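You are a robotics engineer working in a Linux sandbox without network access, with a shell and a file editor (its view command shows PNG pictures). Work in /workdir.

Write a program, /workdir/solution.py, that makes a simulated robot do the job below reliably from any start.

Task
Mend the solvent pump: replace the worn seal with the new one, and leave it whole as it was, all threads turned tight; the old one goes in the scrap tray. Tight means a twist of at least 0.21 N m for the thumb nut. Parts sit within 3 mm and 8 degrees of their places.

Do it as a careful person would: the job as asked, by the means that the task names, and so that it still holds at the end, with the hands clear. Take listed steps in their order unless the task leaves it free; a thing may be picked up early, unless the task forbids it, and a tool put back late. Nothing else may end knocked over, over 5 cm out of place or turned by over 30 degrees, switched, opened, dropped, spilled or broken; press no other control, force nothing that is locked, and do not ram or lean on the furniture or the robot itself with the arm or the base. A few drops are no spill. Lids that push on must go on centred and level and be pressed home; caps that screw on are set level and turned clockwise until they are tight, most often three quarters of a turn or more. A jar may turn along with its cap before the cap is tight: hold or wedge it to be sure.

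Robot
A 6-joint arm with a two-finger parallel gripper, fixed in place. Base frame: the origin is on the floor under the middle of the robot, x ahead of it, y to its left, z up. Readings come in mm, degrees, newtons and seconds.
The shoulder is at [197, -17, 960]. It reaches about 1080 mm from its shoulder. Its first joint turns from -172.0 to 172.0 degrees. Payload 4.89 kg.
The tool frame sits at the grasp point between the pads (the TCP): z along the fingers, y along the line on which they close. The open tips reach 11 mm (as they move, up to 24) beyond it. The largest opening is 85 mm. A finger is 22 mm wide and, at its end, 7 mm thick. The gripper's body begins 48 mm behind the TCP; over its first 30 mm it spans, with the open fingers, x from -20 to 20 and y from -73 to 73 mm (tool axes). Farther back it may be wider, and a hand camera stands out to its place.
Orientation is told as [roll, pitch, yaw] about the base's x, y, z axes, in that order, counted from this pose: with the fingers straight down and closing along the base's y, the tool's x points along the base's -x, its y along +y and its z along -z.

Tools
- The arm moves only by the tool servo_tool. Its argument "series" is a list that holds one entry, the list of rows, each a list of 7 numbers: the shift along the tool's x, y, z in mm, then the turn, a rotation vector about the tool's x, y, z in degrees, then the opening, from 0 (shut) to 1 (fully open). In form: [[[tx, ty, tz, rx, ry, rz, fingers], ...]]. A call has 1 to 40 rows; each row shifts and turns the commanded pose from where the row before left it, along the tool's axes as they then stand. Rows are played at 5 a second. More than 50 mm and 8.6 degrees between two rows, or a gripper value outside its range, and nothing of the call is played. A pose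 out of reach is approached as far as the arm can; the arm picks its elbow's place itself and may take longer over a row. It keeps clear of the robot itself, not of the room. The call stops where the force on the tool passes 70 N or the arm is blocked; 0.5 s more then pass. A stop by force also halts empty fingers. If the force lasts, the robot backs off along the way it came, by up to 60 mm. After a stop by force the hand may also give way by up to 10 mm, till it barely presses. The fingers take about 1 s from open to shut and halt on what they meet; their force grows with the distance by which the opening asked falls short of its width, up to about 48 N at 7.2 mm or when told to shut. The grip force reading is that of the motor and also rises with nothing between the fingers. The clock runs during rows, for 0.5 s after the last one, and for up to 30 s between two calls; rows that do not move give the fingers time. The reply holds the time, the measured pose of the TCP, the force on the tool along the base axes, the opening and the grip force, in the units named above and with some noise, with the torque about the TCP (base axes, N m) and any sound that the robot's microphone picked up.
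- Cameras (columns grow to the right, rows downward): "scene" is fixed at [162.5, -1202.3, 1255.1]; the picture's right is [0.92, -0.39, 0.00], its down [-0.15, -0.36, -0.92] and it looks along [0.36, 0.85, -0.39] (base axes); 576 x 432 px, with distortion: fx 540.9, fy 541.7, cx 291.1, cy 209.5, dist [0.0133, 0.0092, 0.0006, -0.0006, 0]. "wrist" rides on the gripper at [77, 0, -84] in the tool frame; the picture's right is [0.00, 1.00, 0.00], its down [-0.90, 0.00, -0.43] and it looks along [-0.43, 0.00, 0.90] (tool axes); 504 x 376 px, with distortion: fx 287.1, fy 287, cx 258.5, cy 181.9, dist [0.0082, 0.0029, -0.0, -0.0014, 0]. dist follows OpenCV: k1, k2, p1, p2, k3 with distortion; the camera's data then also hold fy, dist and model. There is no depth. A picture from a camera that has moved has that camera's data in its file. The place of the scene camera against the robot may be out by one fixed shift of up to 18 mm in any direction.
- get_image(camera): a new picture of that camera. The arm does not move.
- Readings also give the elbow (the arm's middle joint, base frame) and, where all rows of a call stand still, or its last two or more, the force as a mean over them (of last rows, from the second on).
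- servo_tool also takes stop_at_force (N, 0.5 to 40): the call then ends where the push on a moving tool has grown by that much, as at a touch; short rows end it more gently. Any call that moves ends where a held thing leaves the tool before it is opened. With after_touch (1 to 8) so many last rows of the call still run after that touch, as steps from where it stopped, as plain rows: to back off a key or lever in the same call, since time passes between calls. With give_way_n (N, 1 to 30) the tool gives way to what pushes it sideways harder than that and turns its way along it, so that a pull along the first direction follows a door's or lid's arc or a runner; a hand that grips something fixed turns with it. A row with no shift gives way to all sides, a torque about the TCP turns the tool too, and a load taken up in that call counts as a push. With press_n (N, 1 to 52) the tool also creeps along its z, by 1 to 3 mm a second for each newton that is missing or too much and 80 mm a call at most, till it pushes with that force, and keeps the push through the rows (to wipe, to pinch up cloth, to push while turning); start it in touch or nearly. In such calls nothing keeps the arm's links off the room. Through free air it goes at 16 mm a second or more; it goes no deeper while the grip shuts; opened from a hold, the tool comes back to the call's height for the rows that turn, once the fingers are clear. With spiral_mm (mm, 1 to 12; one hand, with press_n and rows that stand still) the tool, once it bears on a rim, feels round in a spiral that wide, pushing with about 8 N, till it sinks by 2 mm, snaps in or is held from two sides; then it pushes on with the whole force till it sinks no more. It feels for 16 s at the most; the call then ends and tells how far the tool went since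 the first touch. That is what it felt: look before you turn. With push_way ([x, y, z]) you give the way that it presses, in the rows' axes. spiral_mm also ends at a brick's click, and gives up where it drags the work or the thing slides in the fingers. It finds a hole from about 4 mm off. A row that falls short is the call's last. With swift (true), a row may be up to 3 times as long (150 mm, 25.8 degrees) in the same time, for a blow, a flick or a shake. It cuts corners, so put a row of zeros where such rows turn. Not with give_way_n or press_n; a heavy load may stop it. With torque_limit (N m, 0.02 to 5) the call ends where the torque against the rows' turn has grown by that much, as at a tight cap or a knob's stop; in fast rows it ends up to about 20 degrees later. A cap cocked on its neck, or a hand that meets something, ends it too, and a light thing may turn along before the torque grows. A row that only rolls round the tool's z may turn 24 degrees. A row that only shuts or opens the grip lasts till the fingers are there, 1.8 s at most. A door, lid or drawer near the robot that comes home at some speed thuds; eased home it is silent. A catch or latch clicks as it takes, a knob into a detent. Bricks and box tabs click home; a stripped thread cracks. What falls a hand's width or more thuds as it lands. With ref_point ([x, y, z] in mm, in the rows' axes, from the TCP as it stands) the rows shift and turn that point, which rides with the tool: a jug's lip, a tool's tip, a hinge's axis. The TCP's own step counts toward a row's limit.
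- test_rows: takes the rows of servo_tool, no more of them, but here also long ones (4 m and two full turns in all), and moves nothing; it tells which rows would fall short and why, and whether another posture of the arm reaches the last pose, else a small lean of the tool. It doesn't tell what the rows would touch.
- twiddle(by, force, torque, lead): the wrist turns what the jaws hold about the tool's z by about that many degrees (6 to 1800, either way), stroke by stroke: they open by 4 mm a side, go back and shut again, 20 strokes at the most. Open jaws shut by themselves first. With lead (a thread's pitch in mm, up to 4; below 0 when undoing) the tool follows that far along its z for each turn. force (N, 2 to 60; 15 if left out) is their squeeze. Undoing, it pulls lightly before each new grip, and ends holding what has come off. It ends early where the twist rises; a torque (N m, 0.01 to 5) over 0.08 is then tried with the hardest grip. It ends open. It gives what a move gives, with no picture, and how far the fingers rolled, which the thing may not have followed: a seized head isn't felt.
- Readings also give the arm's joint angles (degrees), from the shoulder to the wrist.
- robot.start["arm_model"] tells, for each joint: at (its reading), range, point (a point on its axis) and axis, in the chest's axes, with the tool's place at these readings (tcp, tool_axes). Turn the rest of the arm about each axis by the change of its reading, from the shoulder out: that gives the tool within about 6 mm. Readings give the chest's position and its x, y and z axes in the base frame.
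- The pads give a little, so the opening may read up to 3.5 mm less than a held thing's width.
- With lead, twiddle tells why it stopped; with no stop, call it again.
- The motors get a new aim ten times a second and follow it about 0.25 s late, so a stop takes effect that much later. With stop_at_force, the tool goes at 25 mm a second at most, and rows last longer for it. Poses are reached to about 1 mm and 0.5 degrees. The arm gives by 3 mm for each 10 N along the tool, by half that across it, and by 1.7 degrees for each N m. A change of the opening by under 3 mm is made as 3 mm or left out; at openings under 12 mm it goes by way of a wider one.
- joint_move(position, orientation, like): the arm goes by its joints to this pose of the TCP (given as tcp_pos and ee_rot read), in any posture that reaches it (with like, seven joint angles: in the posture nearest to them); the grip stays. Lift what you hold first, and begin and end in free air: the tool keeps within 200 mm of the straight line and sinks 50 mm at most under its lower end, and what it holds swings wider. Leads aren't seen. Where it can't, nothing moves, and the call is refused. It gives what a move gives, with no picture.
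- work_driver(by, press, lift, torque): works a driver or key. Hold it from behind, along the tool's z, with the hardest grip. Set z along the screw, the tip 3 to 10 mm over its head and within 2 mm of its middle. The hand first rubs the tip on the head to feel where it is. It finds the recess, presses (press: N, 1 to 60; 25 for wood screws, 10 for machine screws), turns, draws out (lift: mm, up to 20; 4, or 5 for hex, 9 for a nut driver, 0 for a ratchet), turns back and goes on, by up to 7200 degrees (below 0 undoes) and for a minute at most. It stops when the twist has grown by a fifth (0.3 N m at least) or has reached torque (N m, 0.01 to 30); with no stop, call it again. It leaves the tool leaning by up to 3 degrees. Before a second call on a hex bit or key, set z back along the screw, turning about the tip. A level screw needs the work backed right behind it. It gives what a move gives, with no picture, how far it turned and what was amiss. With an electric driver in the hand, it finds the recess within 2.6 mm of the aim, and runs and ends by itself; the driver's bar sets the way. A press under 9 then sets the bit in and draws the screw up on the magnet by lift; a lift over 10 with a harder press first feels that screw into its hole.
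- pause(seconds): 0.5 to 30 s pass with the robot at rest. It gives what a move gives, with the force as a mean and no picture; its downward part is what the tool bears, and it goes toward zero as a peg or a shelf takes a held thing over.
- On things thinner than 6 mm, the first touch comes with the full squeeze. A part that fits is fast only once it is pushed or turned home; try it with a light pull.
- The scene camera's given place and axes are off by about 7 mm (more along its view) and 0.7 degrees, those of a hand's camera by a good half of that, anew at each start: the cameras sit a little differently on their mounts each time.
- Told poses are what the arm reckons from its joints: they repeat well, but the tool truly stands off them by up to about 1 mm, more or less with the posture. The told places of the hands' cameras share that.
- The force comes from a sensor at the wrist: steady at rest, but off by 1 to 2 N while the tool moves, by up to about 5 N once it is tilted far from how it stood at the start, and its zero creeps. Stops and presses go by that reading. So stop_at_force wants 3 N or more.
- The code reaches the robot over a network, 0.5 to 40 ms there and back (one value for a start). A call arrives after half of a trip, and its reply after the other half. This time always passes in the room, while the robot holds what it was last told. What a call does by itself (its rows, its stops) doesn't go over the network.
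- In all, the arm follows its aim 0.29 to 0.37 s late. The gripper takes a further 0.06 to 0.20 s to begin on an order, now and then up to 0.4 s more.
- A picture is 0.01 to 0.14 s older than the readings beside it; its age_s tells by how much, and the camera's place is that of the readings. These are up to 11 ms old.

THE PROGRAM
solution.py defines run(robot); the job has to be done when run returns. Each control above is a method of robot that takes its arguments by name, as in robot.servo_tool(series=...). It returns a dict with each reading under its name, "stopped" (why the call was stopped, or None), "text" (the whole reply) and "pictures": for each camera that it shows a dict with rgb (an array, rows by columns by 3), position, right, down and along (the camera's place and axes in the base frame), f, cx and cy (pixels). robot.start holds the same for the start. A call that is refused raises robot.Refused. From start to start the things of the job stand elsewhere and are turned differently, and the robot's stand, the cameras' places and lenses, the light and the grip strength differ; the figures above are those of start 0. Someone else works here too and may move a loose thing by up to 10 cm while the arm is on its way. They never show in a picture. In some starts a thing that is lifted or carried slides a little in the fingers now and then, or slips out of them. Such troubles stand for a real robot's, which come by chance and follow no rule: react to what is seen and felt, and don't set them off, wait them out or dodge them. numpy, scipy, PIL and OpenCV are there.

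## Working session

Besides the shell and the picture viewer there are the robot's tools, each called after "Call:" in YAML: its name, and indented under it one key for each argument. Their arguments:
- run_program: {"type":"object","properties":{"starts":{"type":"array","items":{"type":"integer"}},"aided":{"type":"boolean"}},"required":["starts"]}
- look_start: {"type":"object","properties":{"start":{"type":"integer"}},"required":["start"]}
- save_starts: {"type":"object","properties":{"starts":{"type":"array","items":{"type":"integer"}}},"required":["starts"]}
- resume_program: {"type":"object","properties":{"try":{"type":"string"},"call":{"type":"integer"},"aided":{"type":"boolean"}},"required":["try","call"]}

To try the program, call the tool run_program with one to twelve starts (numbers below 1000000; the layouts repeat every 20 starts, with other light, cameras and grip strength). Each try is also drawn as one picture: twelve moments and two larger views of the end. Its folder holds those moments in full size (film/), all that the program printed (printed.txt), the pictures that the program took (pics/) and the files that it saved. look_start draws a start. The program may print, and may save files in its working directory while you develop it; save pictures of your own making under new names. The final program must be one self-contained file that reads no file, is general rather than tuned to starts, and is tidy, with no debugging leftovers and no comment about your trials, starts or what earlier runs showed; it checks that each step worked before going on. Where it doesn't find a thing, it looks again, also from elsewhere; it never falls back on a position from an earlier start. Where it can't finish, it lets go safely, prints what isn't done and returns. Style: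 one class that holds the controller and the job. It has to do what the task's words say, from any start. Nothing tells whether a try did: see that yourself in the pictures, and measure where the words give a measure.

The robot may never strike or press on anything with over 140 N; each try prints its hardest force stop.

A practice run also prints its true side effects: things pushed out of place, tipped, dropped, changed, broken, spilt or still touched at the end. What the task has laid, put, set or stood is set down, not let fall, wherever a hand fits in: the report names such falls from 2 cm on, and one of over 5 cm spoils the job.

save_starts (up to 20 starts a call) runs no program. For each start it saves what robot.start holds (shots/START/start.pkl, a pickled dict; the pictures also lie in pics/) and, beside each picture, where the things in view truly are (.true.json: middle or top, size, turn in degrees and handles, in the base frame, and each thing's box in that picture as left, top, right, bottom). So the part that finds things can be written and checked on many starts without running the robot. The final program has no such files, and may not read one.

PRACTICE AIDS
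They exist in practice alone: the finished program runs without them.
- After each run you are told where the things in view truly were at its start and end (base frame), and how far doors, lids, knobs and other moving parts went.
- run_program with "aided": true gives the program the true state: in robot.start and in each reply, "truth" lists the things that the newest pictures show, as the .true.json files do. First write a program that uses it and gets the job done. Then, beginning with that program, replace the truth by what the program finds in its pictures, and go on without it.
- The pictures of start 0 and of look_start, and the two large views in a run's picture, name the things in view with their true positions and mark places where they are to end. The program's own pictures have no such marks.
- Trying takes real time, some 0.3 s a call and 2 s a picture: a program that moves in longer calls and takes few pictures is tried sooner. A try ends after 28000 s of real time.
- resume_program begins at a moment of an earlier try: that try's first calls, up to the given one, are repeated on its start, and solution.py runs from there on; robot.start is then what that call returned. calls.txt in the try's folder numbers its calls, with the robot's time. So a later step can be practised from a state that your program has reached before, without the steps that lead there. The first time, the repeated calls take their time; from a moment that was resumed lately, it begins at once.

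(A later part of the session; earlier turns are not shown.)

```bash
cd /workdir; sed -n 1,470p dev/src.py
```

```text
"""Mends the solvent pump: the thumb nuts, clamp bar and head come off, the worn seal goes in the scrap tray,
the new seal goes on the plunger, and the pump is put together and tightened again.

Units are mm, degrees, N and N m. The pump's frame has its origin on the bench under the plunger, its first axis
towards the motor and its second along the clamp bar. A part's place is the middle of its underside.
"""
from contextlib import suppress
from itertools import product
from types import SimpleNamespace

import cv2
import numpy as np
from scipy.ndimage import distance_transform_edt, map_coordinates
from scipy.optimize import least_squares
from scipy.spatial.transform import Rotation

# The arm
FINGERS_DOWN = np.diag([-1.0, 1.0, -1.0])
FULL_OPENING = 85.0
JAW_PLAY = 14.0             # how much wider than a part the jaws open for it
FINGER_REACH = 23.5         # from the TCP to the tips of fingers that hold a part
FINGER_WIDTH = 22.0
ARM_OFFSET = 133.0          # from the first joint's axis sideways to the arm's plane
ARM_LENGTH = 795.0          # from the shoulder to the forearm's end, the elbow still a little bent
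WRIST_OFFSET = 100.0
WRIST_LENGTH = 242.0
STROKE = 332.0              # one turn of the wrist, from near one end of its range to near the other
LEANS = (0, -15, 15, -30, 35, -45)      # of the hand; a positive one lowers the camera's side

# The pump
USUAL_BENCH_HEIGHT = 740.0
BENCH_TINT = np.array([0.293, 0.336, 0.371])    # its shares of red, green and blue
STUD_SPAN = 47.0
STUD_TOP = 132.0
SPIGOT_TIP = 59.0           # over the underside of the head
SPRING_RADII = (7.3, 9.9)   # of the metal ring in the top of the new seal
PITCH = 1.0
THREAD_LENGTH = 6.0
TIGHT = 0.35
# Feet, base, plate, motor, plunger and studs as blocks: middle and half size along the first two axes, and the top
PUMP_BLOCKS = [(0, 0, 11, 94, 2), (0, 0, 45, 75, 45), (0, 0, 28, 62, 60), (80, 0, 35, 27, 48), (80, 0, 35, 20, 57),
               (0, 0, 5, 5, 86), (0, -STUD_SPAN, 4, 4, STUD_TOP), (0, STUD_SPAN, 4, 4, STUD_TOP)]

# The job
TRAVEL_HEIGHT = 195.0       # of the TCP, where the empty hand passes over everything but the leaflet
CARRY_MARGIN = 12.0
CARRY_LIFT = 30.0
WAYS_ROUND_STUDS = [(), [(62, 0)], [(62, -50)], [(62, 50)]]
SURVEY_HEIGHT = 340.0
LEAFLET_DEPTH = 170.0       # from this far behind the pump on, the leaflet may stand
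LEAFLET_HEIGHT = 290.0
ATTEMPTS = 10
LEAST_ROOM = (-3, 2, -np.inf)   # for the hand at a part, attempt by attempt; with less, the part is first drawn out
MAP_CELL = 4.0
MAP_CORNER = np.array([-260.0, -560.0])
MAP_SIZE = (190, 280)


class Mishap(Exception):
    """A step went wrong in a way that another attempt may put right."""


# ---------------------------------------------------------------- geometry

def unit(vectors):
    return vectors / np.linalg.norm(vectors, axis=-1, keepdims=True)


def wrap(angle):
    return (angle + 180.0) % 360.0 - 180.0


def ramp(values, zero, one):
    return np.clip((values - zero) / (one - zero), 0.0, 1.0)


def up(height):
    return np.array([0.0, 0.0, height])


def turned(vector):
    return Rotation.from_rotvec(vector, degrees=True).as_matrix()


def turn_of(matrix):
    return Rotation.from_matrix(matrix).as_rotvec(degrees=True)


def heading_of(frame):
    return np.degrees(np.arctan2(-frame[0, 1], frame[1, 1]))


def hand_frame(yaw, lean=0.0):
    """The fingers close along its second axis, and its third runs back along them."""
    return turned(up(yaw)) @ turned((0, -lean, 0))


def tilt_of(frame):
    return np.degrees(np.arccos(np.clip(frame[2, 2], -1, 1)))


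def righting_lean(frame):
    """The lean of the hand that brings a part with this frame in the hand most nearly upright."""
    return min(LEANS, key=lambda lean: tilt_of(hand_frame(0, lean) @ frame) + abs(lean) / 4)


def circle(radius, count, height=0.0):
    angles = np.linspace(0, 2 * np.pi, count, endpoint=False)
    return np.c_[radius * np.cos(angles), radius * np.sin(angles), np.full(count, height)]


def lattice(firsts, seconds, height):
    return np.array([(first, second, height) for first in firsts for second in seconds], float)


def hand_outline(opening):
    """The points of the hand that come nearest to its surroundings, from the TCP and in the hand's frame."""
    half = opening / 2
    sections = [(11, half + 7, -FINGER_REACH), (8, half + 10, -15), (8, half + 10, 0), (13, half + 20, 16),
                *np.linspace((13, half + 29, 23), (13, 70, 62), 4), (20, 6, 48), (20, 18, 48), (20, 30, 48)]
    return np.vstack([lattice((-x, 0, x), (-y, y), z) for x, y, z in sections] +
                     [circle(45, 8, 80), lattice((-100, -77, -55), (-25, 0, 25), 68)])


# ---------------------------------------------------------------- what the things look like

def edge_points(points, along, face, other_face):
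    """Points on edges, each with the edge's direction and the normals of the two faces that meet there."""
    return np.stack(np.broadcast_arrays(points, along, face, other_face), 1).astype(float)


def rim(radius, height, facing=1, flat=False, at=(0, 0, 0)):
    """The edge round a face that looks up or down; a flat one, such as a hole's, shows only with that face."""
    outward = circle(1, int(12 + 2 * radius))
    return edge_points(at + up(height) + radius * outward, np.cross(up(1), outward),
                       up(facing), up(facing) if flat else outward)


def flanks(radius, low, high):
    """Lines along a cylinder, of which the two on its outline show."""
    outward = circle(1, 24)
    faces = outward @ turned(up(7.5)), outward @ turned(up(-7.5))
    return np.vstack([edge_points(up(height) + radius * outward, up(1), *faces)
                      for height in np.linspace(low, high, int(high - low) // 3 + 3)[1:-1]])


def box(halves, middle, corner=2.0):
    axes = np.eye(3)
    return np.vstack([edge_points(middle + (axes[b] * one + axes[c] * other) * halves +
                                  np.outer(np.linspace(-1, 1, int(halves[a]) // 4 + 6), axes[a] * (halves[a] - corner)),
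                                  axes[a], axes[b] * one, axes[c] * other)
                      for a, b, c in ((0, 1, 2), (1, 2, 0), (2, 0, 1)) for one in (-1, 1) for other in (-1, 1)])


def loose_part(body, details, **facts):
    """The body is those edges that make the outline, the details are the others. Among the facts:

    probes: points that show a colour when it stands on the bench; core: the share of its radius that shows its own
    colour; tilts: those at which it can rest; sided: whether it matters which way up it is; middle, hold: the heights
    of its middle and of the TCP over its underside; squeeze: how far beyond its width the jaws are told to close;
    entry, seat: the heights at which it begins to go on the pump and sits there; seated_match: the share of its
    edges that then shows at least."""
    usual = dict(half_length=0.0, headings=[0.0], core=1.0, tilts=(0, 90), sided=True, seated_match=0.5)
    return {**usual, **facts, "body": np.vstack(body), "edges": np.vstack(body + details)}


def round_part(radius, height, colour, body, details, **facts):
    probes = [(colour, circle(radius - 1.5, 12, height)), ("bench", circle(radius + 6, 16, height))]
    return loose_part(body, details, radius=radius, height=height, colour=colour, probes=probes, **facts)


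def seal_part(colour, spring_radii):
    return round_part(12, 12, colour, [rim(12, 12), rim(11.9, 0, -1), flanks(12, 0, 12)],
                      [rim(5.3, 0, -1, flat=True)] + [rim(radius, 12, flat=True) for radius in (5.3, *spring_radii)],
                      sided=bool(spring_radii), middle=6, hold=26, squeeze=5, entry=90, seat=60, seated_match=0.36)


WORN_SEAL = seal_part("warm", ())
NEW_SEAL = seal_part("green", SPRING_RADII)
NUT = round_part(14, 15, "warm", [rim(13.7, 15), rim(13.7, 5.3, -1), flanks(13.7, 5, 15)],
                 [rim(3, 15, flat=True), rim(3, 0, -1, flat=True), rim(6, 0, -1, flat=True)],
                 middle=10, hold=27, squeeze=6, entry=STUD_TOP, seat=112, seated_match=0.55)
HEAD = round_part(22, 40, "not bench",
                  [rim(21.2, 40), rim(22, 0.7, -1), flanks(22, 0, 40), rim(4.8, 62), flanks(5.5, 46, 58)],
                  [rim(13, 0, -1, flat=True)],
                  core=0.72, tilts=(0, 90, 127), middle=20, hold=40, squeeze=8, entry=90, seat=60)
BAR = loose_part([box(np.array([62, 14, 6]), up(6))],
                 [rim(radius, 6 + 6 * facing, facing, True, (along, 0, 0)) for facing in (-1, 1)
                  for radius, along in ((7.5, 0), (3.6, -STUD_SPAN), (3.6, STUD_SPAN))],
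                 radius=14, half_length=48.0, height=12, colour="navy", headings=range(0, 180, 4),
                 probes=[("navy", lattice((-25, 25, -56, -36, -14, 14, 36, 56), (-9, 9), 12)),
                         ("bench", np.vstack([lattice((-50, -20, 20, 50), (-22, 22), 12),
                                              lattice((-69, 69), (-7, 7), 12)]))],
                 sided=False, middle=6, hold=26, squeeze=8, entry=STUD_TOP, seat=100)
TRAY_BOX = box(np.array([60, 45, 12.5]), up(12.5), 10)
TRAY = dict(radius=45, half_length=15.0, height=25, colour="red", headings=range(0, 180, 6),
            probes=[("red", lattice((0, -52, -26, 26, 52), (0, -37, 37), 20)),
                    ("bench", np.vstack([lattice((-40, 0, 40), (-57, 57), 20), lattice((-72, 72), (-25, 0, 25), 20)]))],
            edges=TRAY_BOX[TRAY_BOX[:, 0, 2] == 25])
PUMP_PROBES = [("brass", lattice((0, -7, 7), (STUD_SPAN, STUD_SPAN - 7, STUD_SPAN + 7), 121)),
               ("brass", lattice((0, -7, 7), (-STUD_SPAN, -STUD_SPAN - 7, -STUD_SPAN + 7), 121)),
               ("navy", lattice((-10, 10), (-26, -16, 16, 26), 108)),
               ("pale", lattice((-38, 38), (-65, 65), 38)),
               ("bench", np.vstack([lattice((-85,), (-100, -50, 0, 50, 100), 0), lattice((-40, 40), (-130, 130), 0)]))]
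# The tops of the nuts, of the head's spigot and of the clamp bar
PUMP_EDGES = np.vstack([rim(13.75, 127, at=(0, -STUD_SPAN, 0)), rim(13.75, 127, at=(0, STUD_SPAN, 0)), rim(4.8, 122),
                        edge_points(lattice((-14, 14), (-30, -24, -18, -12, 12, 18, 24, 30), 112),
                                    (0, 1, 0), up(1), up(1))])

# How a part is free to shift and turn
LYING = (8, 8, 0.1, 0.1, 0.1, 6)
PROPPED = (4, 4, 4, 6, 6, 6)
HELD = (8, 0.3, 4, 0.1, 6, 0.1)
SEATED = (0.5, 0.5, 4, 1, 1, 1)


# ---------------------------------------------------------------- pictures

def balanced(rgb):
    """The picture without its colour cast, which is read from the bench: the bluest large area but for navy ones."""
    lit = rgb[abs(rgb.max(-1) - 150) < 90]
    tints = lit / lit.sum(1, keepdims=True)
    tints = tints[abs(tints - BENCH_TINT).max(1) < 0.055]
    if len(tints) < 0.1 * rgb[..., 0].size:
        return rgb
    blueness = tints[:, 2] - tints[:, 0]
    seen = np.median(tints[blueness > np.percentile(blueness, 85) - 0.05], axis=0)
    return rgb * (BENCH_TINT / seen).astype(np.float32)


def colours(rgb):
    """For each colour that matters, how surely each pixel shows it, from 0 to 1."""
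    red, green, blue = np.moveaxis(balanced(rgb), -1, 0)
    total = red + green + blue + 15
    blueness, redness, yellowness = (blue - red) / total, (red - green) / total, (green - blue) / total
    greenness = np.minimum(-redness, yellowness)
    greenish = ramp(greenness, 0.02, 0.08)
    navy = ramp(np.maximum(blueness, -2 * yellowness), 0.15, 0.23)
    bench = ramp(blueness, -0.01, 0.04) * (1 - navy) * (1 - greenish)
    return {"brass": ramp(yellowness, 0.12, 0.2) * ramp(redness, -0.02, 0.02) * ramp(redness, 0.34, 0.26),
            "warm": ramp(blueness, -0.04, -0.12) * ramp(yellowness, 0.02, 0.06) * (1 - greenish),
            "tan": ramp(blueness, 0.02, -0.2) * ramp(redness, 0.24, 0.16),
            "navy": navy,
            "green": cv2.dilate(greenish, np.ones((3, 3), np.uint8)),
            "deep green": ramp(greenness, 0.05, 0.11),
            "red": ramp((red - np.maximum(green, blue)) / total, 0.2, 0.3) * ramp(abs(yellowness), 0.12, 0.07),
            "pale": ramp(total, 150, 300) * ramp(blueness, -0.2, -0.12) * ramp(blueness, 0.06, 0.02),
            "bench": bench,
            "not bench": 1 - bench}


def make_view(picture):
    rgb = cv2.GaussianBlur(picture["rgb"].astype(np.float32), (0, 0), 0.8)
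    axes = Rotation.from_matrix(np.array([picture["right"], picture["down"], picture["along"]], float).T).as_matrix()
    fx, fy = picture["f"], picture.get("fy", picture["f"])
    lens = np.array([[fx, 0, picture["cx"]], [0, fy, picture["cy"]], [0, 0, 1.0]])
    return SimpleNamespace(rgb=rgb, colours=colours(rgb), eye=np.array(picture["position"], float), axes=axes,
                           lens=lens, dist=np.array(picture.get("dist", np.zeros(5)), float))


def remounted(view, mount):
    """The view with its camera shifted and turned, in the camera's own axes, by the six numbers of the mount."""
    eye, axes = view.eye + view.axes @ mount[:3], view.axes @ turned(mount[3:])
    return SimpleNamespace(**{**vars(view), "eye": eye, "axes": axes})


def project(view, points):
    local = (points - view.eye) @ view.axes
    x, y = np.moveaxis(np.clip(local[..., :2] / np.maximum(local[..., 2:], 1e-3), -2, 2), -1, 0)
    k1, k2, p1, p2, k3 = view.dist
    r2 = x * x + y * y
    radial = 1 + r2 * (k1 + r2 * (k2 + r2 * k3))
    bent = np.stack([x * radial + 2 * p1 * x * y + p2 * (r2 + 2 * x * x),
                     y * radial + 2 * p2 * x * y + p1 * (r2 + 2 * y * y)], -1)
    return bent * np.diag(view.lens)[:2] + view.lens[:2, 2]


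def on_level(view, pixels, height):
    """Where the rays through the pixels meet a level plane."""
    flat = cv2.undistortPoints(pixels.reshape(-1, 1, 2).astype(float), view.lens, view.dist).reshape(-1, 2)
    rays = np.c_[flat, np.ones(len(flat))] @ view.axes.T
    return view.eye + rays * ((height - view.eye[2]) / np.minimum(rays[:, 2:], -1e-3))


def sample(image, pixels, outside=0.0):
    if image.ndim == 3:
        return np.stack([sample(image[..., channel], pixels, outside) for channel in range(image.shape[2])], -1)
    return map_coordinates(image, [pixels[..., 1], pixels[..., 0]], order=1, cval=outside)


def silhouettes(view, bodies, margin):
    """An image that is 1 on the hull round each set of points and for a margin of pixels round it, and 0 elsewhere."""
    image = np.zeros(view.rgb.shape[:2], np.float32)
    for points in bodies:
        cv2.fillConvexPoly(image, cv2.convexHull(project(view, points).round().astype(np.int32)), 1)
    return cv2.dilate(image, np.ones((2 * margin + 1, 2 * margin + 1)))


def candidates(view, probes, headings, around, reach, apart):
    """Up to four (score, place, heading), level with a point and near it, at which the probes show their colours."""
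    colour, anchor = probes[0][0], probes[0][1][0]
    pixels = np.argwhere(view.colours[colour] > 0.5)[:, ::-1]
    seeds = on_level(view, pixels, around[2] + anchor[2]) if len(pixels) else np.empty((0, 3))
    seeds = seeds[np.linalg.norm((seeds - around)[:, :2], axis=1) < reach + np.linalg.norm(anchor[:2])]
    seeds = np.unique(np.c_[np.round(seeds[:, :2] / 2) * 2, seeds[:, 2].round(3)], axis=0)
    seeds = seeds[::1 + len(seeds) * len(headings) // 100000]
    table = []
    for heading in headings:
        frame = turned(up(heading))
        places = seeds - frame @ anchor
        shares = [sample(view.colours[name], project(view, places[:, None] + points @ frame.T)).mean(1)
                  for name, points in probes]
        table.append(np.c_[np.prod(0.1 + 0.9 * np.array(shares), axis=0), places, np.full(len(places), heading)])
    table, found = np.vstack(table), []
    table = table[np.linalg.norm(table[:, 1:4] - around, axis=1) < reach]
    while len(table) and len(found) < 4:
        best = table[table[:, 0].argmax()]
        near = np.linalg.norm(table[:, 1:4] - best[1:4], axis=1) < apart
        turns = wrap(2 * (table[:, 4] - best[4])) / 2
        alike = near & (table[:, 0] >= 0.97 * best[0]) & (abs(turns) < 15)
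        found.append((best[0], table[alike, 1:4].mean(0), best[4] + turns[alike].mean()))
        table = table[~near]
    return found


def drawn(view, edges, place, frame):
    """The view, the pixels on which a thing's edges fall in it, and the direction across the edge at each."""
    points = place + edges[:, 0] @ frame.T
    pixels = project(view, points)
    along = unit(project(view, points + 0.2 * edges[:, 1] @ frame.T) - pixels + 1e-9)
    return view, pixels, np.c_[-along[:, 1], along[:, 0]]


def step_across(view, pixels, across):
    """How much the colour changes across each pixel, and how much that is for the brightness there."""
    one, other = sample(view.rgb, pixels + 0.8 * across, np.nan), sample(view.rgb, pixels - 0.8 * across, np.nan)
    change = np.linalg.norm(one - other, axis=-1)
    return np.nan_to_num(change), np.nan_to_num(change / (np.linalg.norm(one + other, axis=-1) / 2 + 60))


def best_shift(view, pixels, across, reach):
    steps = np.arange(-reach, reach + 1.0)
    shifts = np.stack(np.meshgrid(steps, steps), -1).reshape(-1, 2)
    contrast = step_across(view, pixels + shifts[:, None], across)[1]
    return shifts[np.sqrt(np.minimum(contrast, 0.25)).mean(1).argmax()]


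def nearest_edges(view, pixels, across, reach):
    """For each pixel, the clearest edge near it in the picture, and how clear that is."""
    steps = np.arange(-reach, reach + 0.01, 0.125)
    change, contrast = step_across(view, pixels[:, None] + steps[:, None] * across[:, None], across[:, None])
    peaks = np.zeros_like(change)
    peaks[:, 1:-1] = contrast[:, 1:-1] * (change[:, 1:-1] >= np.maximum(change[:, 2:], change[:, :-2]))
    best = (np.sqrt(peaks) * np.exp(-(steps / reach) ** 2)).argmax(1)
    return pixels + steps[best, None] * across, ramp(peaks[np.arange(len(best)), best], 0.025, 0.1)


def fit_edges(draw, start, slack, search):
    """Adjusts the numbers that draw takes, each by about its slack, until the drawn edges lie on those pictured.

    Gives the share of the edges that then match, and the numbers."""
    values = np.array(start, float)
    for reach, search, tolerance in ((2.0, search, 8.0), (3.0, 0, 0.6), (2.5, 0, 0.6), (2.0, 0, 0.6), (1.5, 0, 0.6)):
        sights = draw(values)
        found = [nearest_edges(view, pixels + best_shift(view, pixels, across, search), across, reach)
                 for view, pixels, across in sights]
        goals, clarity = (np.concatenate(column) for column in zip(*found))
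        across = np.vstack([sight[2] for sight in sights])

        def misses(trial):
            return ((np.vstack([sight[1] for sight in draw(trial)]) - goals) * across).sum(1)

        for _ in range(3):
            weights = np.sqrt(clarity / (1 + (misses(values) / tolerance) ** 2))
            values = least_squares(lambda trial: np.r_[weights * misses(trial), 2 * (trial - start) / slack],
                                   values, method="lm", max_nfev=3 * (len(values) + 1)).x
    return np.mean(clarity * (abs(misses(values)) < 1.0)), values


def showing(edges, eye):
    """Those of a thing's edges that show to an eye at this point of the thing's own frame."""
    along, one, other = np.einsum("nk,njk->jn", unit(eye - edges[:, 0]), edges[:, 1:])
    rounded = abs((edges[:, 2] * edges[:, 3]).sum(1) - 0.9) < 0.09
    return edges[np.where(rounded, one * other < 0, np.maximum(one, other) > 0.22) & (abs(along) < 0.75)]


def fit_part(views, part, place, frame, slack, search=0, axes=np.eye(3)):
    """Refines a part's place and frame; the slack is for shifts along the given axes and for turns about them."""
    edges = [showing(part.edges, (view.eye - place) @ frame) for view in views]

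    def pose(values):
        return place + axes @ values[:3], turned(axes @ values[3:]) @ frame

    def draw(values):
        return [drawn(view, shown, *pose(values)) for view, shown in zip(views, edges)]

    match, values = fit_edges(draw, np.zeros(6), np.array(slack), search)
    place, frame = pose(values)
    return SimpleNamespace(place=place, frame=frame, match=match, edges=sum(map(len, edges)), slack=slack)


def outline_of(part, pose):
    """The points on a part's edges, where it has the place and frame of a pose."""
    return pose.place + part.edges[:, 0] @ pose.frame.T


def box_gaps(thing, points):
    """How far points lie beside the upright box round a thing, and how far above it."""
    frame = hand_frame(np.degrees(np.arctan2(thing.frame[1, 0], thing.frame[0, 0])))
    outline, points = outline_of(thing, thing) @ frame, points @ frame
    beyond = np.maximum(points - outline.max(0), outline.min(0) - points)
    return np.maximum(beyond[..., 0], beyond[..., 1]), points[..., 2] - outline[:, 2].max()


def middle_of(part, pose):
    return pose.place + pose.frame @ up(part.middle)


def likeness(views, part, middles, frames):
    """How well the part's outline, in each of many poses, divides its colour from the surroundings."""
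    body = part.body[::2]
    points, outward = body[:, 0] - up(part.middle), body[:, 2] + body[:, 3]
    inner, outer = (middles[:, None] + shell @ frames.transpose(0, 2, 1)
                    for shell in (points * (part.core, part.core, 1) - 0.8 * outward, points + 1.8 * outward))
    score = 1.0
    for view in views:
        eyes = np.einsum("nk,nkj->nj", view.eye - middles, frames)
        outline = (eyes @ body[:, 2].T) * (eyes @ body[:, 3].T) < 0
        inside, outside = (sample(view.colours[part.colour], project(view, shell)) for shell in (inner, outer))
        score = score * (0.1 + np.average(inside * (1 - outside), 1, outline + 1e-6))
    return score ** (1 / len(views))


def likely_spots(views, colour, radius, points, apart, count):
    """The best few of the points, well apart, at which the views agree on a patch of this colour and size."""
    score, found = np.zeros(len(points)), []
    for view in views:
        sizes = 2 ** (np.round(2 * np.log2(radius * view.lens[0, 0] / (view.eye[2] - points[:, 2]).clip(80))) / 2)
        for size in np.unique(sizes):
            near, far = (cv2.GaussianBlur(view.colours[colour], (0, 0), share * size) for share in (0.5, 1.4))
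            score[sizes == size] += sample(near - far, project(view, points[sizes == size])) / len(views)
    while len(found) < count and score.max() > 0.08:
        found.append(points[score.argmax()])
        score[np.linalg.norm(points - found[-1], axis=1) < apart] = 0.0
    return found


def likely_pose(views, part, middle, frame, resting):
    """Breeds poses from one, level with it if the part is resting; gives the likeness, middle and frame of the best."""
    chance = np.random.default_rng(0)
    middles, frames = middle[None], frame[None]
    spread = np.array([part.radius + part.half_length, part.radius, part.radius]) / 3
    for count, shift, tilt, turn in [(1500, 1, 15, 180)] + [(200, *0.87 ** n * np.r_[1, 10, 12]) for n in range(20)]:
        parents = chance.integers(len(middles), size=count)
        shifts, tilts, turns = chance.normal(size=(3, count, 3))
        tried = turned(turns * up(turn)) @ frames[parents] @ turned(tilts * tilt * (not resting))
        shifts = np.einsum("njk,nk->nj", tried, shifts * shift * spread) * (1, 1, not resting)
        middles, frames = np.vstack([middles, middles[parents] + shifts]), np.vstack([frames, tried])
        score = likeness(views, part, middles, frames)
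        best = np.argsort(-score)[:20]
        middles, frames = middles[best], frames[best]
    return score.max(), middles[0], frames[0]


def fit_tumbled(views, part, near, level):
    """Fits for a part near a point: at each of its tilts, either way round, resting on a level or propped up."""
    def on_level_at(middle, frame):
        return np.r_[middle[:2], level - ((part.edges[:, 0] - up(part.middle)) @ frame[2]).min()]

    fits = []
```

```bash
cd /workdir; sed -n 470,900p dev/src.py
```

```text
    fits = []
    for tilt, resting in product(part.tilts, (True, False)):
        frame = turned((tilt, 0, 0))
        score, middle, found = likely_pose(views, part, on_level_at(near, frame) if resting else near, frame, resting)
        for flip in (0, 180)[:1 + part.sided] if score > 0.55 else ():
            frame = found @ turned((flip, 0, 0))
            place = (on_level_at(middle, frame) if resting else middle) - frame @ up(part.middle)
            fits += [fit_part(views, part, place, frame, slack, 3) for slack in (PROPPED, LYING)[:1 + resting]]
    return fits


def fit_by_tip(views, head, tip):
    """Fits for the head with the tip of its spigot at a point: about upright, and lying as its outline suggests."""
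    lying = turned(circle(90, 36))
    score = likeness(views, head, tip - lying @ up(SPIGOT_TIP - head.middle), lying)
    frames = [np.eye(3), *turned(circle(20, 6)), *lying[np.argsort(-score)[:2]]]
    return [fit_part(views, head, tip - frame @ up(SPIGOT_TIP), frame, PROPPED, 3) for frame in frames]


def spring_vote(view, seal, pose):
    """From -1 to 1, how well a view bears out a pose of the new seal, whose metal spring shows only from above."""
    facing = unit(view.eye - pose.place) @ pose.frame[:, 2]
    ring = pose.place + circle(np.mean(SPRING_RADII), 12, seal.height * (facing > 0)) @ pose.frame.T
    return facing * (1 - 2 * sample(view.colours["deep green"], project(view, ring), 0.5).mean())


def merit(views, part, fit):
    """How good a fit for a tumbled part is; of two alike, one that rests, or points as expected, is likelier."""
    return (fit.match + 0.3 * likeness(views, part, middle_of(part, fit)[None], fit.frame[None])[0]
            + 0.08 * (fit.slack == LYING) + 0.2 * np.log(fit.edges) + 0.02 * fit.frame[:, 2] @ part.frame[:, 2])


# ---------------------------------------------------------------- the controller and the job

class PumpMender:
    def __init__(self, robot):
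        self.robot = robot
        self.now = robot.start
        self.pivot = np.add(robot.start["chest position"], robot.start["arm_model"]["point"][0])
        self.aim, self.aim_axes, self.lean = self.position(), self.axes(), 0.0
        self.opening = robot.start["finger_gap"]
        self.held = None
        self.tried_grasps = []
        self.mount = np.zeros(6)
        self.origin = up(USUAL_BENCH_HEIGHT)
        self.heading = 0.0
        self.bare = np.zeros(MAP_SIZE, bool)
        self.nuts = [self.make_part("right thumb nut", NUT, side=-1), self.make_part("left thumb nut", NUT, side=1)]
        self.bar = self.make_part("clamp bar", BAR)
        self.head = self.make_part("pump head", HEAD)
        self.worn_seal = self.make_part("worn seal", WORN_SEAL)
        self.new_seal = self.make_part("new seal", NEW_SEAL, on_pump=False)
        self.tray = self.make_part("scrap tray", TRAY, on_pump=False)
        self.parts = [*self.nuts, self.bar, self.head, self.worn_seal, self.new_seal]

    @staticmethod
    def make_part(name, kind, side=0, on_pump=True):
        """A tumbled part is one that may not stand upright on the bench."""
        return SimpleNamespace(name=name, side=side, on_pump=on_pump, tumbled=False, place=None, frame=np.eye(3),
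                               **kind)

    # ------------------------------------------------------------ the arm's reach

    def polar(self, point):
        """The bearing and distance of a point from the first joint's axis."""
        x, y = (point - self.pivot)[:2]
        return np.degrees(np.arctan2(y, x)), np.hypot(x, y)

    def arm_bearing(self, point):
        """The bearing of the arm when its wrist is over a point."""
        bearing, distance = self.polar(point)
        return bearing - np.degrees(np.arcsin(min(1.0, ARM_OFFSET / distance)))

    def wrist_angle(self, point, yaw):
        """The last joint's angle for a yaw of the hand over a point, and so also the yaw for such an angle."""
        return wrap(self.arm_bearing(point) - yaw)

    def overreach(self, point):
        """By how much a point lies beyond what the arm reaches with the fingers straight down."""
        level = np.sqrt(ARM_LENGTH ** 2 - (point[2] + WRIST_LENGTH - self.pivot[2]) ** 2) + WRIST_OFFSET
        return self.polar(point)[1] - np.hypot(level, ARM_OFFSET)

    def suits_arm(self, point, yaw, lean):
        """Whether the arm can take a pose, with its wrist clear of the pump and of the leaflet."""
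        if abs(self.wrist_angle(point, yaw)) > 165 - abs(lean):
            return False
        if not lean:
            return self.overreach(point + up(50)) < 15
        back = hand_frame(yaw, lean)[:, 2]
        outer = point + WRIST_LENGTH * back
        side = hand_frame(self.arm_bearing(outer))[:, 1]
        inner = outer - WRIST_OFFSET * unit(np.cross(side, back))
        joints = np.array([(point + outer) / 2, outer, inner, inner - ARM_OFFSET * side])
        return (280 < self.polar(joints[-1])[1] < ARM_LENGTH - 60 and self.pump_clearance(joints).min() > 70
                and self.local(joints)[:, 0].max() < LEAFLET_DEPTH)

    # ------------------------------------------------------------ moving

    def position(self):
        return np.array(self.now["tcp_pos"], float)

    def axes(self):
        return Rotation.from_euler("xyz", self.now["ee_rot"], degrees=True).as_matrix() @ FINGERS_DOWN

    def row(self, shift=(0, 0, 0), turn=(0, 0, 0)):
        return [*map(float, shift), *map(float, turn), min(1.0, self.opening / FULL_OPENING)]

    def roll_rows(self, angle, pitch=0.0):
        """Rows that roll the hand clockwise, seen from above, following a thread of this pitch."""
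        count = int(abs(angle) // 23.5) + 1
        return [self.row(up(pitch * angle / 360 / count), up(angle / count))] * count

    def servo(self, rows, **options):
        """Plays rows and keeps track of the commanded pose and of the held part; tells whether it was stopped."""
        self.now = self.robot.servo_tool(series=[rows], **options)
        stopped = self.now["stopped"] or ""
        for row in rows:
            self.aim, self.aim_axes = self.aim + self.aim_axes @ row[:3], self.aim_axes @ turned(row[3:6])
        give = 0.0 if stopped or "press_n" in options else 0.6 + np.abs(self.now["force"]) * (0.15, 0.15, 0.3)
        self.aim = self.position() + np.clip(self.aim - self.position(), -give, give)
        if stopped or np.linalg.norm(turn_of(self.aim_axes.T @ self.axes())) > 0.8:
            self.aim_axes = self.axes()
        if self.held and ("left the tool" in stopped or self.now["finger_gap"] < self.held.gap - 3):
            part, self.held = self.held.part, None
            part.on_pump, part.tumbled, part.place = False, True, self.above(self.position(), 0)
            raise Mishap(f"the {part.name} slipped out of the fingers")
        return bool(stopped)

    def path(self, point, yaw, step, corners=()):
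        """Poses on the way to a point, along which the hand turns to a yaw and takes on its lean."""
        start, start_axes = self.aim, self.aim_axes
        yaw = heading_of(start_axes) if yaw is None else yaw
        spin = wrap(yaw - heading_of(start_axes))
        wrist = self.now["joint angles"][-1] + wrap(self.polar(point)[0] - self.polar(start)[0]) - spin
        if abs(wrist) > 172:
            spin += 360 * round((wrist - self.wrist_angle(point, yaw)) / 360)
        tilt = turn_of(start_axes.T @ turned(up(-spin)) @ hand_frame(yaw, self.lean) @ FINGERS_DOWN)
        line = np.array([start, *corners, point])
        lengths = np.r_[0, np.linalg.norm(np.diff(line, axis=0), axis=1).cumsum()]
        count = int(max(lengths[-1] / step, (abs(spin) + np.linalg.norm(tilt)) / 8)) + 1
        return [(np.array([np.interp(share * lengths[-1], lengths, axis) for axis in line.T]),
                 turned(up(share * spin)) @ start_axes @ turned(share * tilt))
                for share in np.linspace(0, 1, count + 1)[1:]]

    def follow(self, poses, **options):
        """Goes through poses; tells whether something stopped the hand."""
        rows = [self.row((there - here) @ axes, turn_of(axes.T @ next_axes))
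                for (here, axes), (there, next_axes) in zip([(self.aim, self.aim_axes)] + poses, poses)] + [self.row()]
        return any(self.servo(rows[first:first + 40], **options) for first in range(0, len(rows), 40))

    def move(self, point, yaw=None, step=40.0, **options):
        return self.follow(self.path(point, yaw, step), **options)

    def go(self, point, yaw=None, step=40.0, poses=None, **options):
        """Moves through what should be free air, straight or by given poses, and makes sure that the hand got there."""
        for _ in range(3):
            if self.follow(poses or self.path(point, yaw, step), **options):
                raise Mishap("the hand met something on its way")
            if np.linalg.norm(self.position() - point) < 2.5:
                return
            poses = None
        raise Mishap("the hand fell short of its aim")

    def above(self, point, height=TRAVEL_HEIGHT):
        return np.array([point[0], point[1], self.origin[2] + height])

    def rise(self):
        if self.aim[2] < self.origin[2] + TRAVEL_HEIGHT - 3:
            self.go(self.within_reach(self.above(self.aim)))

    def descend(self, point):
        """Lowers the empty hand to a point, by feel where it is not surely clear; tells whether it met something."""
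        hand = self.above(point, 0) + hand_outline(self.opening) @ FINGERS_DOWN @ self.aim_axes.T
        self.go(np.maximum(point, self.above(point, self.safe_height(hand, 8))))
        return self.aim[2] > point[2] + 3 and self.move(point, step=4, stop_at_force=4)

    def draw_off(self):
        """Lifts the held part gently if it is over the pump, and lets go of it if it sticks."""
        part = self.held.part
        clear = self.above(self.aim, part.entry + part.hold + 6)
        if self.pump_clearance(self.above(self.aim, 0)) < 0 and self.aim[2] < clear[2] - 3:
            if self.move(clear, step=4, stop_at_force=20):
                part.tumbled = True
                self.release()
                raise Mishap(f"the {part.name} sticks on the pump")

    def low_path(self, point, yaw, corners):
        """Poses from over the hand to over a point, at which the held part and the hand just clear everything."""
        held, level = self.held, self.local(self.aim)[2]
        shape = np.vstack([held.place + held.part.edges[::5, 0] * (share, share, 1) @ held.frame.T
                           for share in (0, 0.5, 1)] + [hand_outline(held.gap)])
        poses = [(self.aim, self.aim_axes)]
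        poses += self.path(self.above(point, level), yaw, 16, [self.at(u, v, level) for u, v in corners])
        clouds = np.array([self.above(place, 0) + shape @ FINGERS_DOWN @ axes.T for place, axes in poses])
        needed = np.maximum(self.safe_height(clouds, CARRY_MARGIN, held.part),
                            CARRY_LIFT + self.origin[2] - clouds[..., 2].min(1))
        apart = abs(np.subtract.outer(range(len(poses)), range(len(poses))))
        heights = (needed - 25 * np.maximum(apart - 1, 0)).max(1)
        return [(self.above(place, height), axes) for (place, axes), height in zip(poses, heights)]

    def carry(self, point, yaw):
        """Takes the held part across to a point by a way that is low and keeps in from the bench's edge."""
        def risk(poses):
            u, _, height = self.local(np.array([place for place, _ in poses])).T
            return ((height - self.held.part.hold) ** 2 * (1 + 2 * ramp(u, 60, 0))).sum()

        poses = min((self.low_path(point, yaw, corners) for corners in WAYS_ROUND_STUDS), key=risk)
        self.draw_off()
        lift = [(place, self.aim_axes) for place, _ in self.path(poses[0][0], None, 20)]
        self.go(poses[-1][0], yaw, poses=lift + poses[1:])

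    def travel(self, point, yaw, height=TRAVEL_HEIGHT, lean=0.0):
        """Goes upright to over a point and leans there: an empty hand high out of the way, a held part low."""
        cross = self.carry if self.held else self.go
        if not self.held:
            self.rise()
        if self.lean:
            self.lean = 0.0
            cross(self.within_reach(self.aim), None)
        point = self.above(point, height)
        cross(self.within_reach(point), yaw)
        if lean:
            self.lean = lean
            cross(point, yaw)

    def within_reach(self, point):
        return point - hand_frame(self.polar(point)[0]) @ (max(0.0, self.overreach(point)), 0, 0)

    def set_jaws(self, opening):
        self.opening = opening
        self.servo([self.row()])

    def check_grip(self, part, width):
        if abs(self.now["finger_gap"] - width + 0.5) > 2.5:
            part.on_pump, part.tumbled = False, True
            raise Mishap(f"the fingers did not close on the {part.name}")

    def grip(self, part, width):
        """Closes the jaws on a part, which centres it between them, and notes its pose in the hand's frame."""
        self.set_jaws(width - part.squeeze)
        self.check_grip(part, width)
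        hand = self.axes() @ FINGERS_DOWN
        self.held = SimpleNamespace(part=part, gap=self.now["finger_gap"],
                                    place=(part.place - self.position()) @ hand, frame=hand.T @ part.frame)
        across = outline_of(part, self.held)[:, 1]
        self.held.place[1] -= (across.min() + across.max()) / 2
        part.on_pump = False

    def release(self):
        held, self.held = self.held, None
        self.set_jaws(held.gap + JAW_PLAY)

    # ------------------------------------------------------------ the pump's frame and the room round it

    def frame(self):
        return hand_frame(self.heading)

    def at(self, u, v, height=0.0):
        """A point of the pump's frame in the robot's."""
        return self.origin + self.frame() @ (u, v, height)

    def local(self, points):
        return (points - self.origin) @ self.frame()

    def seat_of(self, part):
        return self.at(0, part.side * STUD_SPAN, part.seat)

    def yaw_on_pump(self, part):
        """The hand's yaw for a part on the pump: except at the nuts, the fingers close across the clamp bar."""
        across = min((self.heading - 90, self.heading + 90), key=lambda yaw: abs(self.wrist_angle(self.origin, yaw)))
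        return self.heading if part.side else across

    def note_seated(self, part):
        part.place, part.frame = self.seat_of(part), hand_frame(self.yaw_on_pump(part))
        part.on_pump, part.tumbled = True, False

    def blocks(self):
        return PUMP_BLOCKS + [(0, part.side * STUD_SPAN, part.radius, part.radius + part.half_length,
                               part.seat + part.edges[:, 0, 2].max()) for part in self.parts if part.on_pump]

    def pump_clearance(self, points):
        u, v, height = np.moveaxis(self.local(points), -1, 0)
        return np.min([np.max([abs(u - at_u) - half_u, abs(v - at_v) - half_v, height - top], axis=0)
                       for at_u, at_v, half_u, half_v, top in self.blocks()], axis=0)

    def map_cells(self):
        cells = np.moveaxis(np.indices(MAP_SIZE), 0, -1) * MAP_CELL + MAP_CORNER
        return self.origin + cells @ self.frame()[:, :2].T

    def block_corners(self):
        signs = list(product((-1, 1), (-1, 1), (0, 1)))
        return [np.array([self.at(u + a * half_u, v + b * half_v, c * top) for a, b, c in signs])
                for u, v, half_u, half_v, top in self.blocks()]

    def update_map(self, view):
        shown = np.zeros(view.rgb.shape[:2], np.float32)
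        shown[2:int(view.lens[1, 2] + 0.07 * view.lens[1, 1]), 2:-2] = 1    # the fingers hide what lies lower down
        cells = self.map_cells()
        pixels = project(view, cells)
        seen = sample(shown - silhouettes(view, self.block_corners(), 4), pixels) > 0.9
        self.bare[seen] = sample(cv2.medianBlur(view.colours["bench"], 5), pixels)[seen] > 0.4

    def discount_known(self, view, part):
        """Dims the colours in a view wherever a known thing other than this part accounts for them."""
        others = [thing for thing in (*self.parts, self.tray) if thing is not part]
        warm = [outline_of(thing, thing) for thing in others if thing.colour == "warm"]
        everything = [outline_of(thing, thing) for thing in others] + self.block_corners()
        for colour, bodies, margin in (("warm", warm, 1), ("tan", warm, 1), ("not bench", everything, 0)):
            view.colours[colour] *= 1 - 0.75 * silhouettes(view, bodies, margin)

    def clearance(self, points, *ignored):
        """How far points are from the pump, the things of the job and all else on the bench, taken as a steep heap."""
        cells = self.map_cells()
        bare = self.bare | (self.pump_clearance(cells) < 20)
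        for thing in (self.tray, *ignored):
            bare |= box_gaps(thing, cells)[0] < 0.6 * thing.height + 10
        distance = MAP_CELL * (distance_transform_edt(bare) - distance_transform_edt(~bare))
        local = self.local(points)
        heap = sample(distance, (local[..., 1::-1] - MAP_CORNER[::-1]) / MAP_CELL, -100.0) + 0.4 * local[..., 2]
        beside_wall, over_wall = box_gaps(self.tray, points)
        parts = [np.maximum(*box_gaps(part, points)) for part in self.parts
                 if not part.on_pump and not any(part is thing for thing in ignored)]
        return np.min([heap, self.pump_clearance(points), np.maximum(abs(beside_wall) - 2, over_wall), *parts], axis=0)

    def safe_height(self, clouds, margin, *ignored):
        """How far clouds of points must be raised to clear everything by a margin, up to the travelling height."""
        heights = np.arange(0, TRAVEL_HEIGHT, 5)
        room = self.clearance(clouds[..., None, :] + np.outer(heights, up(1)), *ignored).min(-2)
        return np.where(room < margin, heights + 5, 0).max(-1)

    # ------------------------------------------------------------ looking

    def picture(self, camera="wrist"):
        return make_view(self.robot.get_image(camera=camera)["pictures"][camera])

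    def look(self):
        """A view from the hand's camera; with an empty hand it also brings the map of the bare bench up to date."""
        view = remounted(self.picture(), self.mount)
        if not self.held:
            self.update_map(view)
        return view

    def look_from(self, point, yaw, height=TRAVEL_HEIGHT):
        """A view from over a point, or from as near to that as the arm gets."""
        self.rise()
        self.opening = FULL_OPENING
        hand = self.above(point, 0) + hand_outline(FULL_OPENING) @ hand_frame(yaw).T
        if self.local(hand)[:, 0].max() > LEAFLET_DEPTH + 70:
            height = max(height, LEAFLET_HEIGHT)
        self.travel(point, yaw, max(height, TRAVEL_HEIGHT))
        if height < TRAVEL_HEIGHT:
            self.go(self.above(self.aim, max(height, self.safe_height(hand, 20))))
        return self.look()

    def lookouts(self):
        """Points and yaws from which the whole bench round the pump is seen."""
        return [(self.at(u, v), self.heading + turn) for u, v, turn in
                ((0, 0, 0), (130, 160, 0), (110, -160, 0), (60, 260, 90), (40, -260, -90), (30, 0, 90), (30, 0, -90))]

    def sight(self, thing, view, around, reach):
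        """Looks in a view for a thing that stands on the bench; notes its pose and tells whether it is there."""
        found = []
        for score, place, heading in candidates(view, thing.probes, thing.headings, self.above(around, 0), reach, 15):
            if score > 0.3 and self.pump_clearance(place) > 5:
                fit = fit_part([view], thing, place, hand_frame(heading), LYING, 5)
                if fit.match > 0.4:
                    found.append((score * fit.match - np.linalg.norm((place - around)[:2]) / 1000, fit))
        if not found:
            return False
        fit = max(found, key=lambda item: item[0])[1]
        thing.place = fit.place
        if thing.half_length:
            thing.frame = hand_frame(heading_of(fit.frame) + 180 * (fit.frame[:, 0] @ thing.frame[:, 0] < 0))
        return True

    def find(self, thing):
        """Looks for a standing thing where it was last seen, and then all over the bench."""
        if thing.place is not None:
            for height, turn in ((TRAVEL_HEIGHT, 0), (TRAVEL_HEIGHT + 70, -90)):
                if self.sight(thing, self.look_from(thing.place, self.heading + turn, height), thing.place, 130):
                    return
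        for point, yaw in self.lookouts():
            if self.sight(thing, self.look_from(point, yaw, SURVEY_HEIGHT), self.origin, 520):
                return
        thing.tumbled = thing.place is not None
        raise Mishap(f"the {thing.name} is nowhere to be seen")

    def best_fit(self, part, around, reach, height, least_match):
        """Looks at a point from three sides; gives the best pose for a tumbled part within reach of it, if any."""
        nearest = np.copysign(115, self.now["joint angles"][-1])
        yaws = [self.wrist_angle(around, wrist) for wrist in (nearest, 0, -nearest)]
        views = [self.look_from(around - height / 4 * hand_frame(yaw)[:, 0], yaw, height) for yaw in yaws]
        for view in views:
            self.discount_known(view, part)
        steps = np.arange(-reach, reach + 1, 4)
        points = self.above(around, 0) + np.vstack([lattice(steps, steps, level) for level in range(6, 155, 4)])
        gap = np.minimum(self.pump_clearance(points), self.local(points)[:, 2])
        middles = likely_spots(views, part.colour, part.radius, points[(gap > 3) & (gap < 35)],
                               2 * part.radius + part.half_length, 3)
        fits = [fit for middle in middles for fit in fit_tumbled(views, part, middle, self.origin[2])]
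        if part is self.head:
            tips = likely_spots(views, "tan", 5, points[(gap > 3) & (gap < 70)], 20, 6)
            fits += [fit for tip in tips for fit in fit_by_tip(views, part, tip)]
        if part is self.new_seal:
            for fit in fits:
                fit.match += 0.1 * sum(spring_vote(view, part, fit) for view in views)
        fits = [fit for fit in fits if fit.match > least_match and self.local(outline_of(part, fit))[:, 2].min() > -3]
        return max(fits, key=lambda fit: merit(views, part, fit), default=None)

    def examine(self, part):
        """Finds where and how a tumbled part has come to rest."""
        self.robot.pause(seconds=2)
        for around in [part.place] + [point for point, _ in self.lookouts()[:5]]:
            rough = self.best_fit(part, around, 220, TRAVEL_HEIGHT + 70, 0.42)
            middle = rough and middle_of(part, rough)
            fit = rough and self.best_fit(part, middle, 40, self.local(middle)[2] + 85, 0.5)
            if fit or (rough and rough.match > 0.6):
                part.place, part.frame = (fit or rough).place, (fit or rough).frame
                return
        raise Mishap(f"the {part.name} is nowhere to be seen")

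    def is_seated(self, part):
        """Whether a view from one side or another shows a part on its seat."""
        seat, yaw = self.seat_of(part), self.yaw_on_pump(part)
        for turn in (0, -90):
            view = self.look_from(seat - 30 * hand_frame(self.heading + turn)[:, 0], self.heading + turn)
            fit = fit_part([view], part, seat, hand_frame(yaw), SEATED, 3)
            if fit.match > part.seated_match and abs(fit.place[2] - seat[2]) < 3:
                return True
        return False
```

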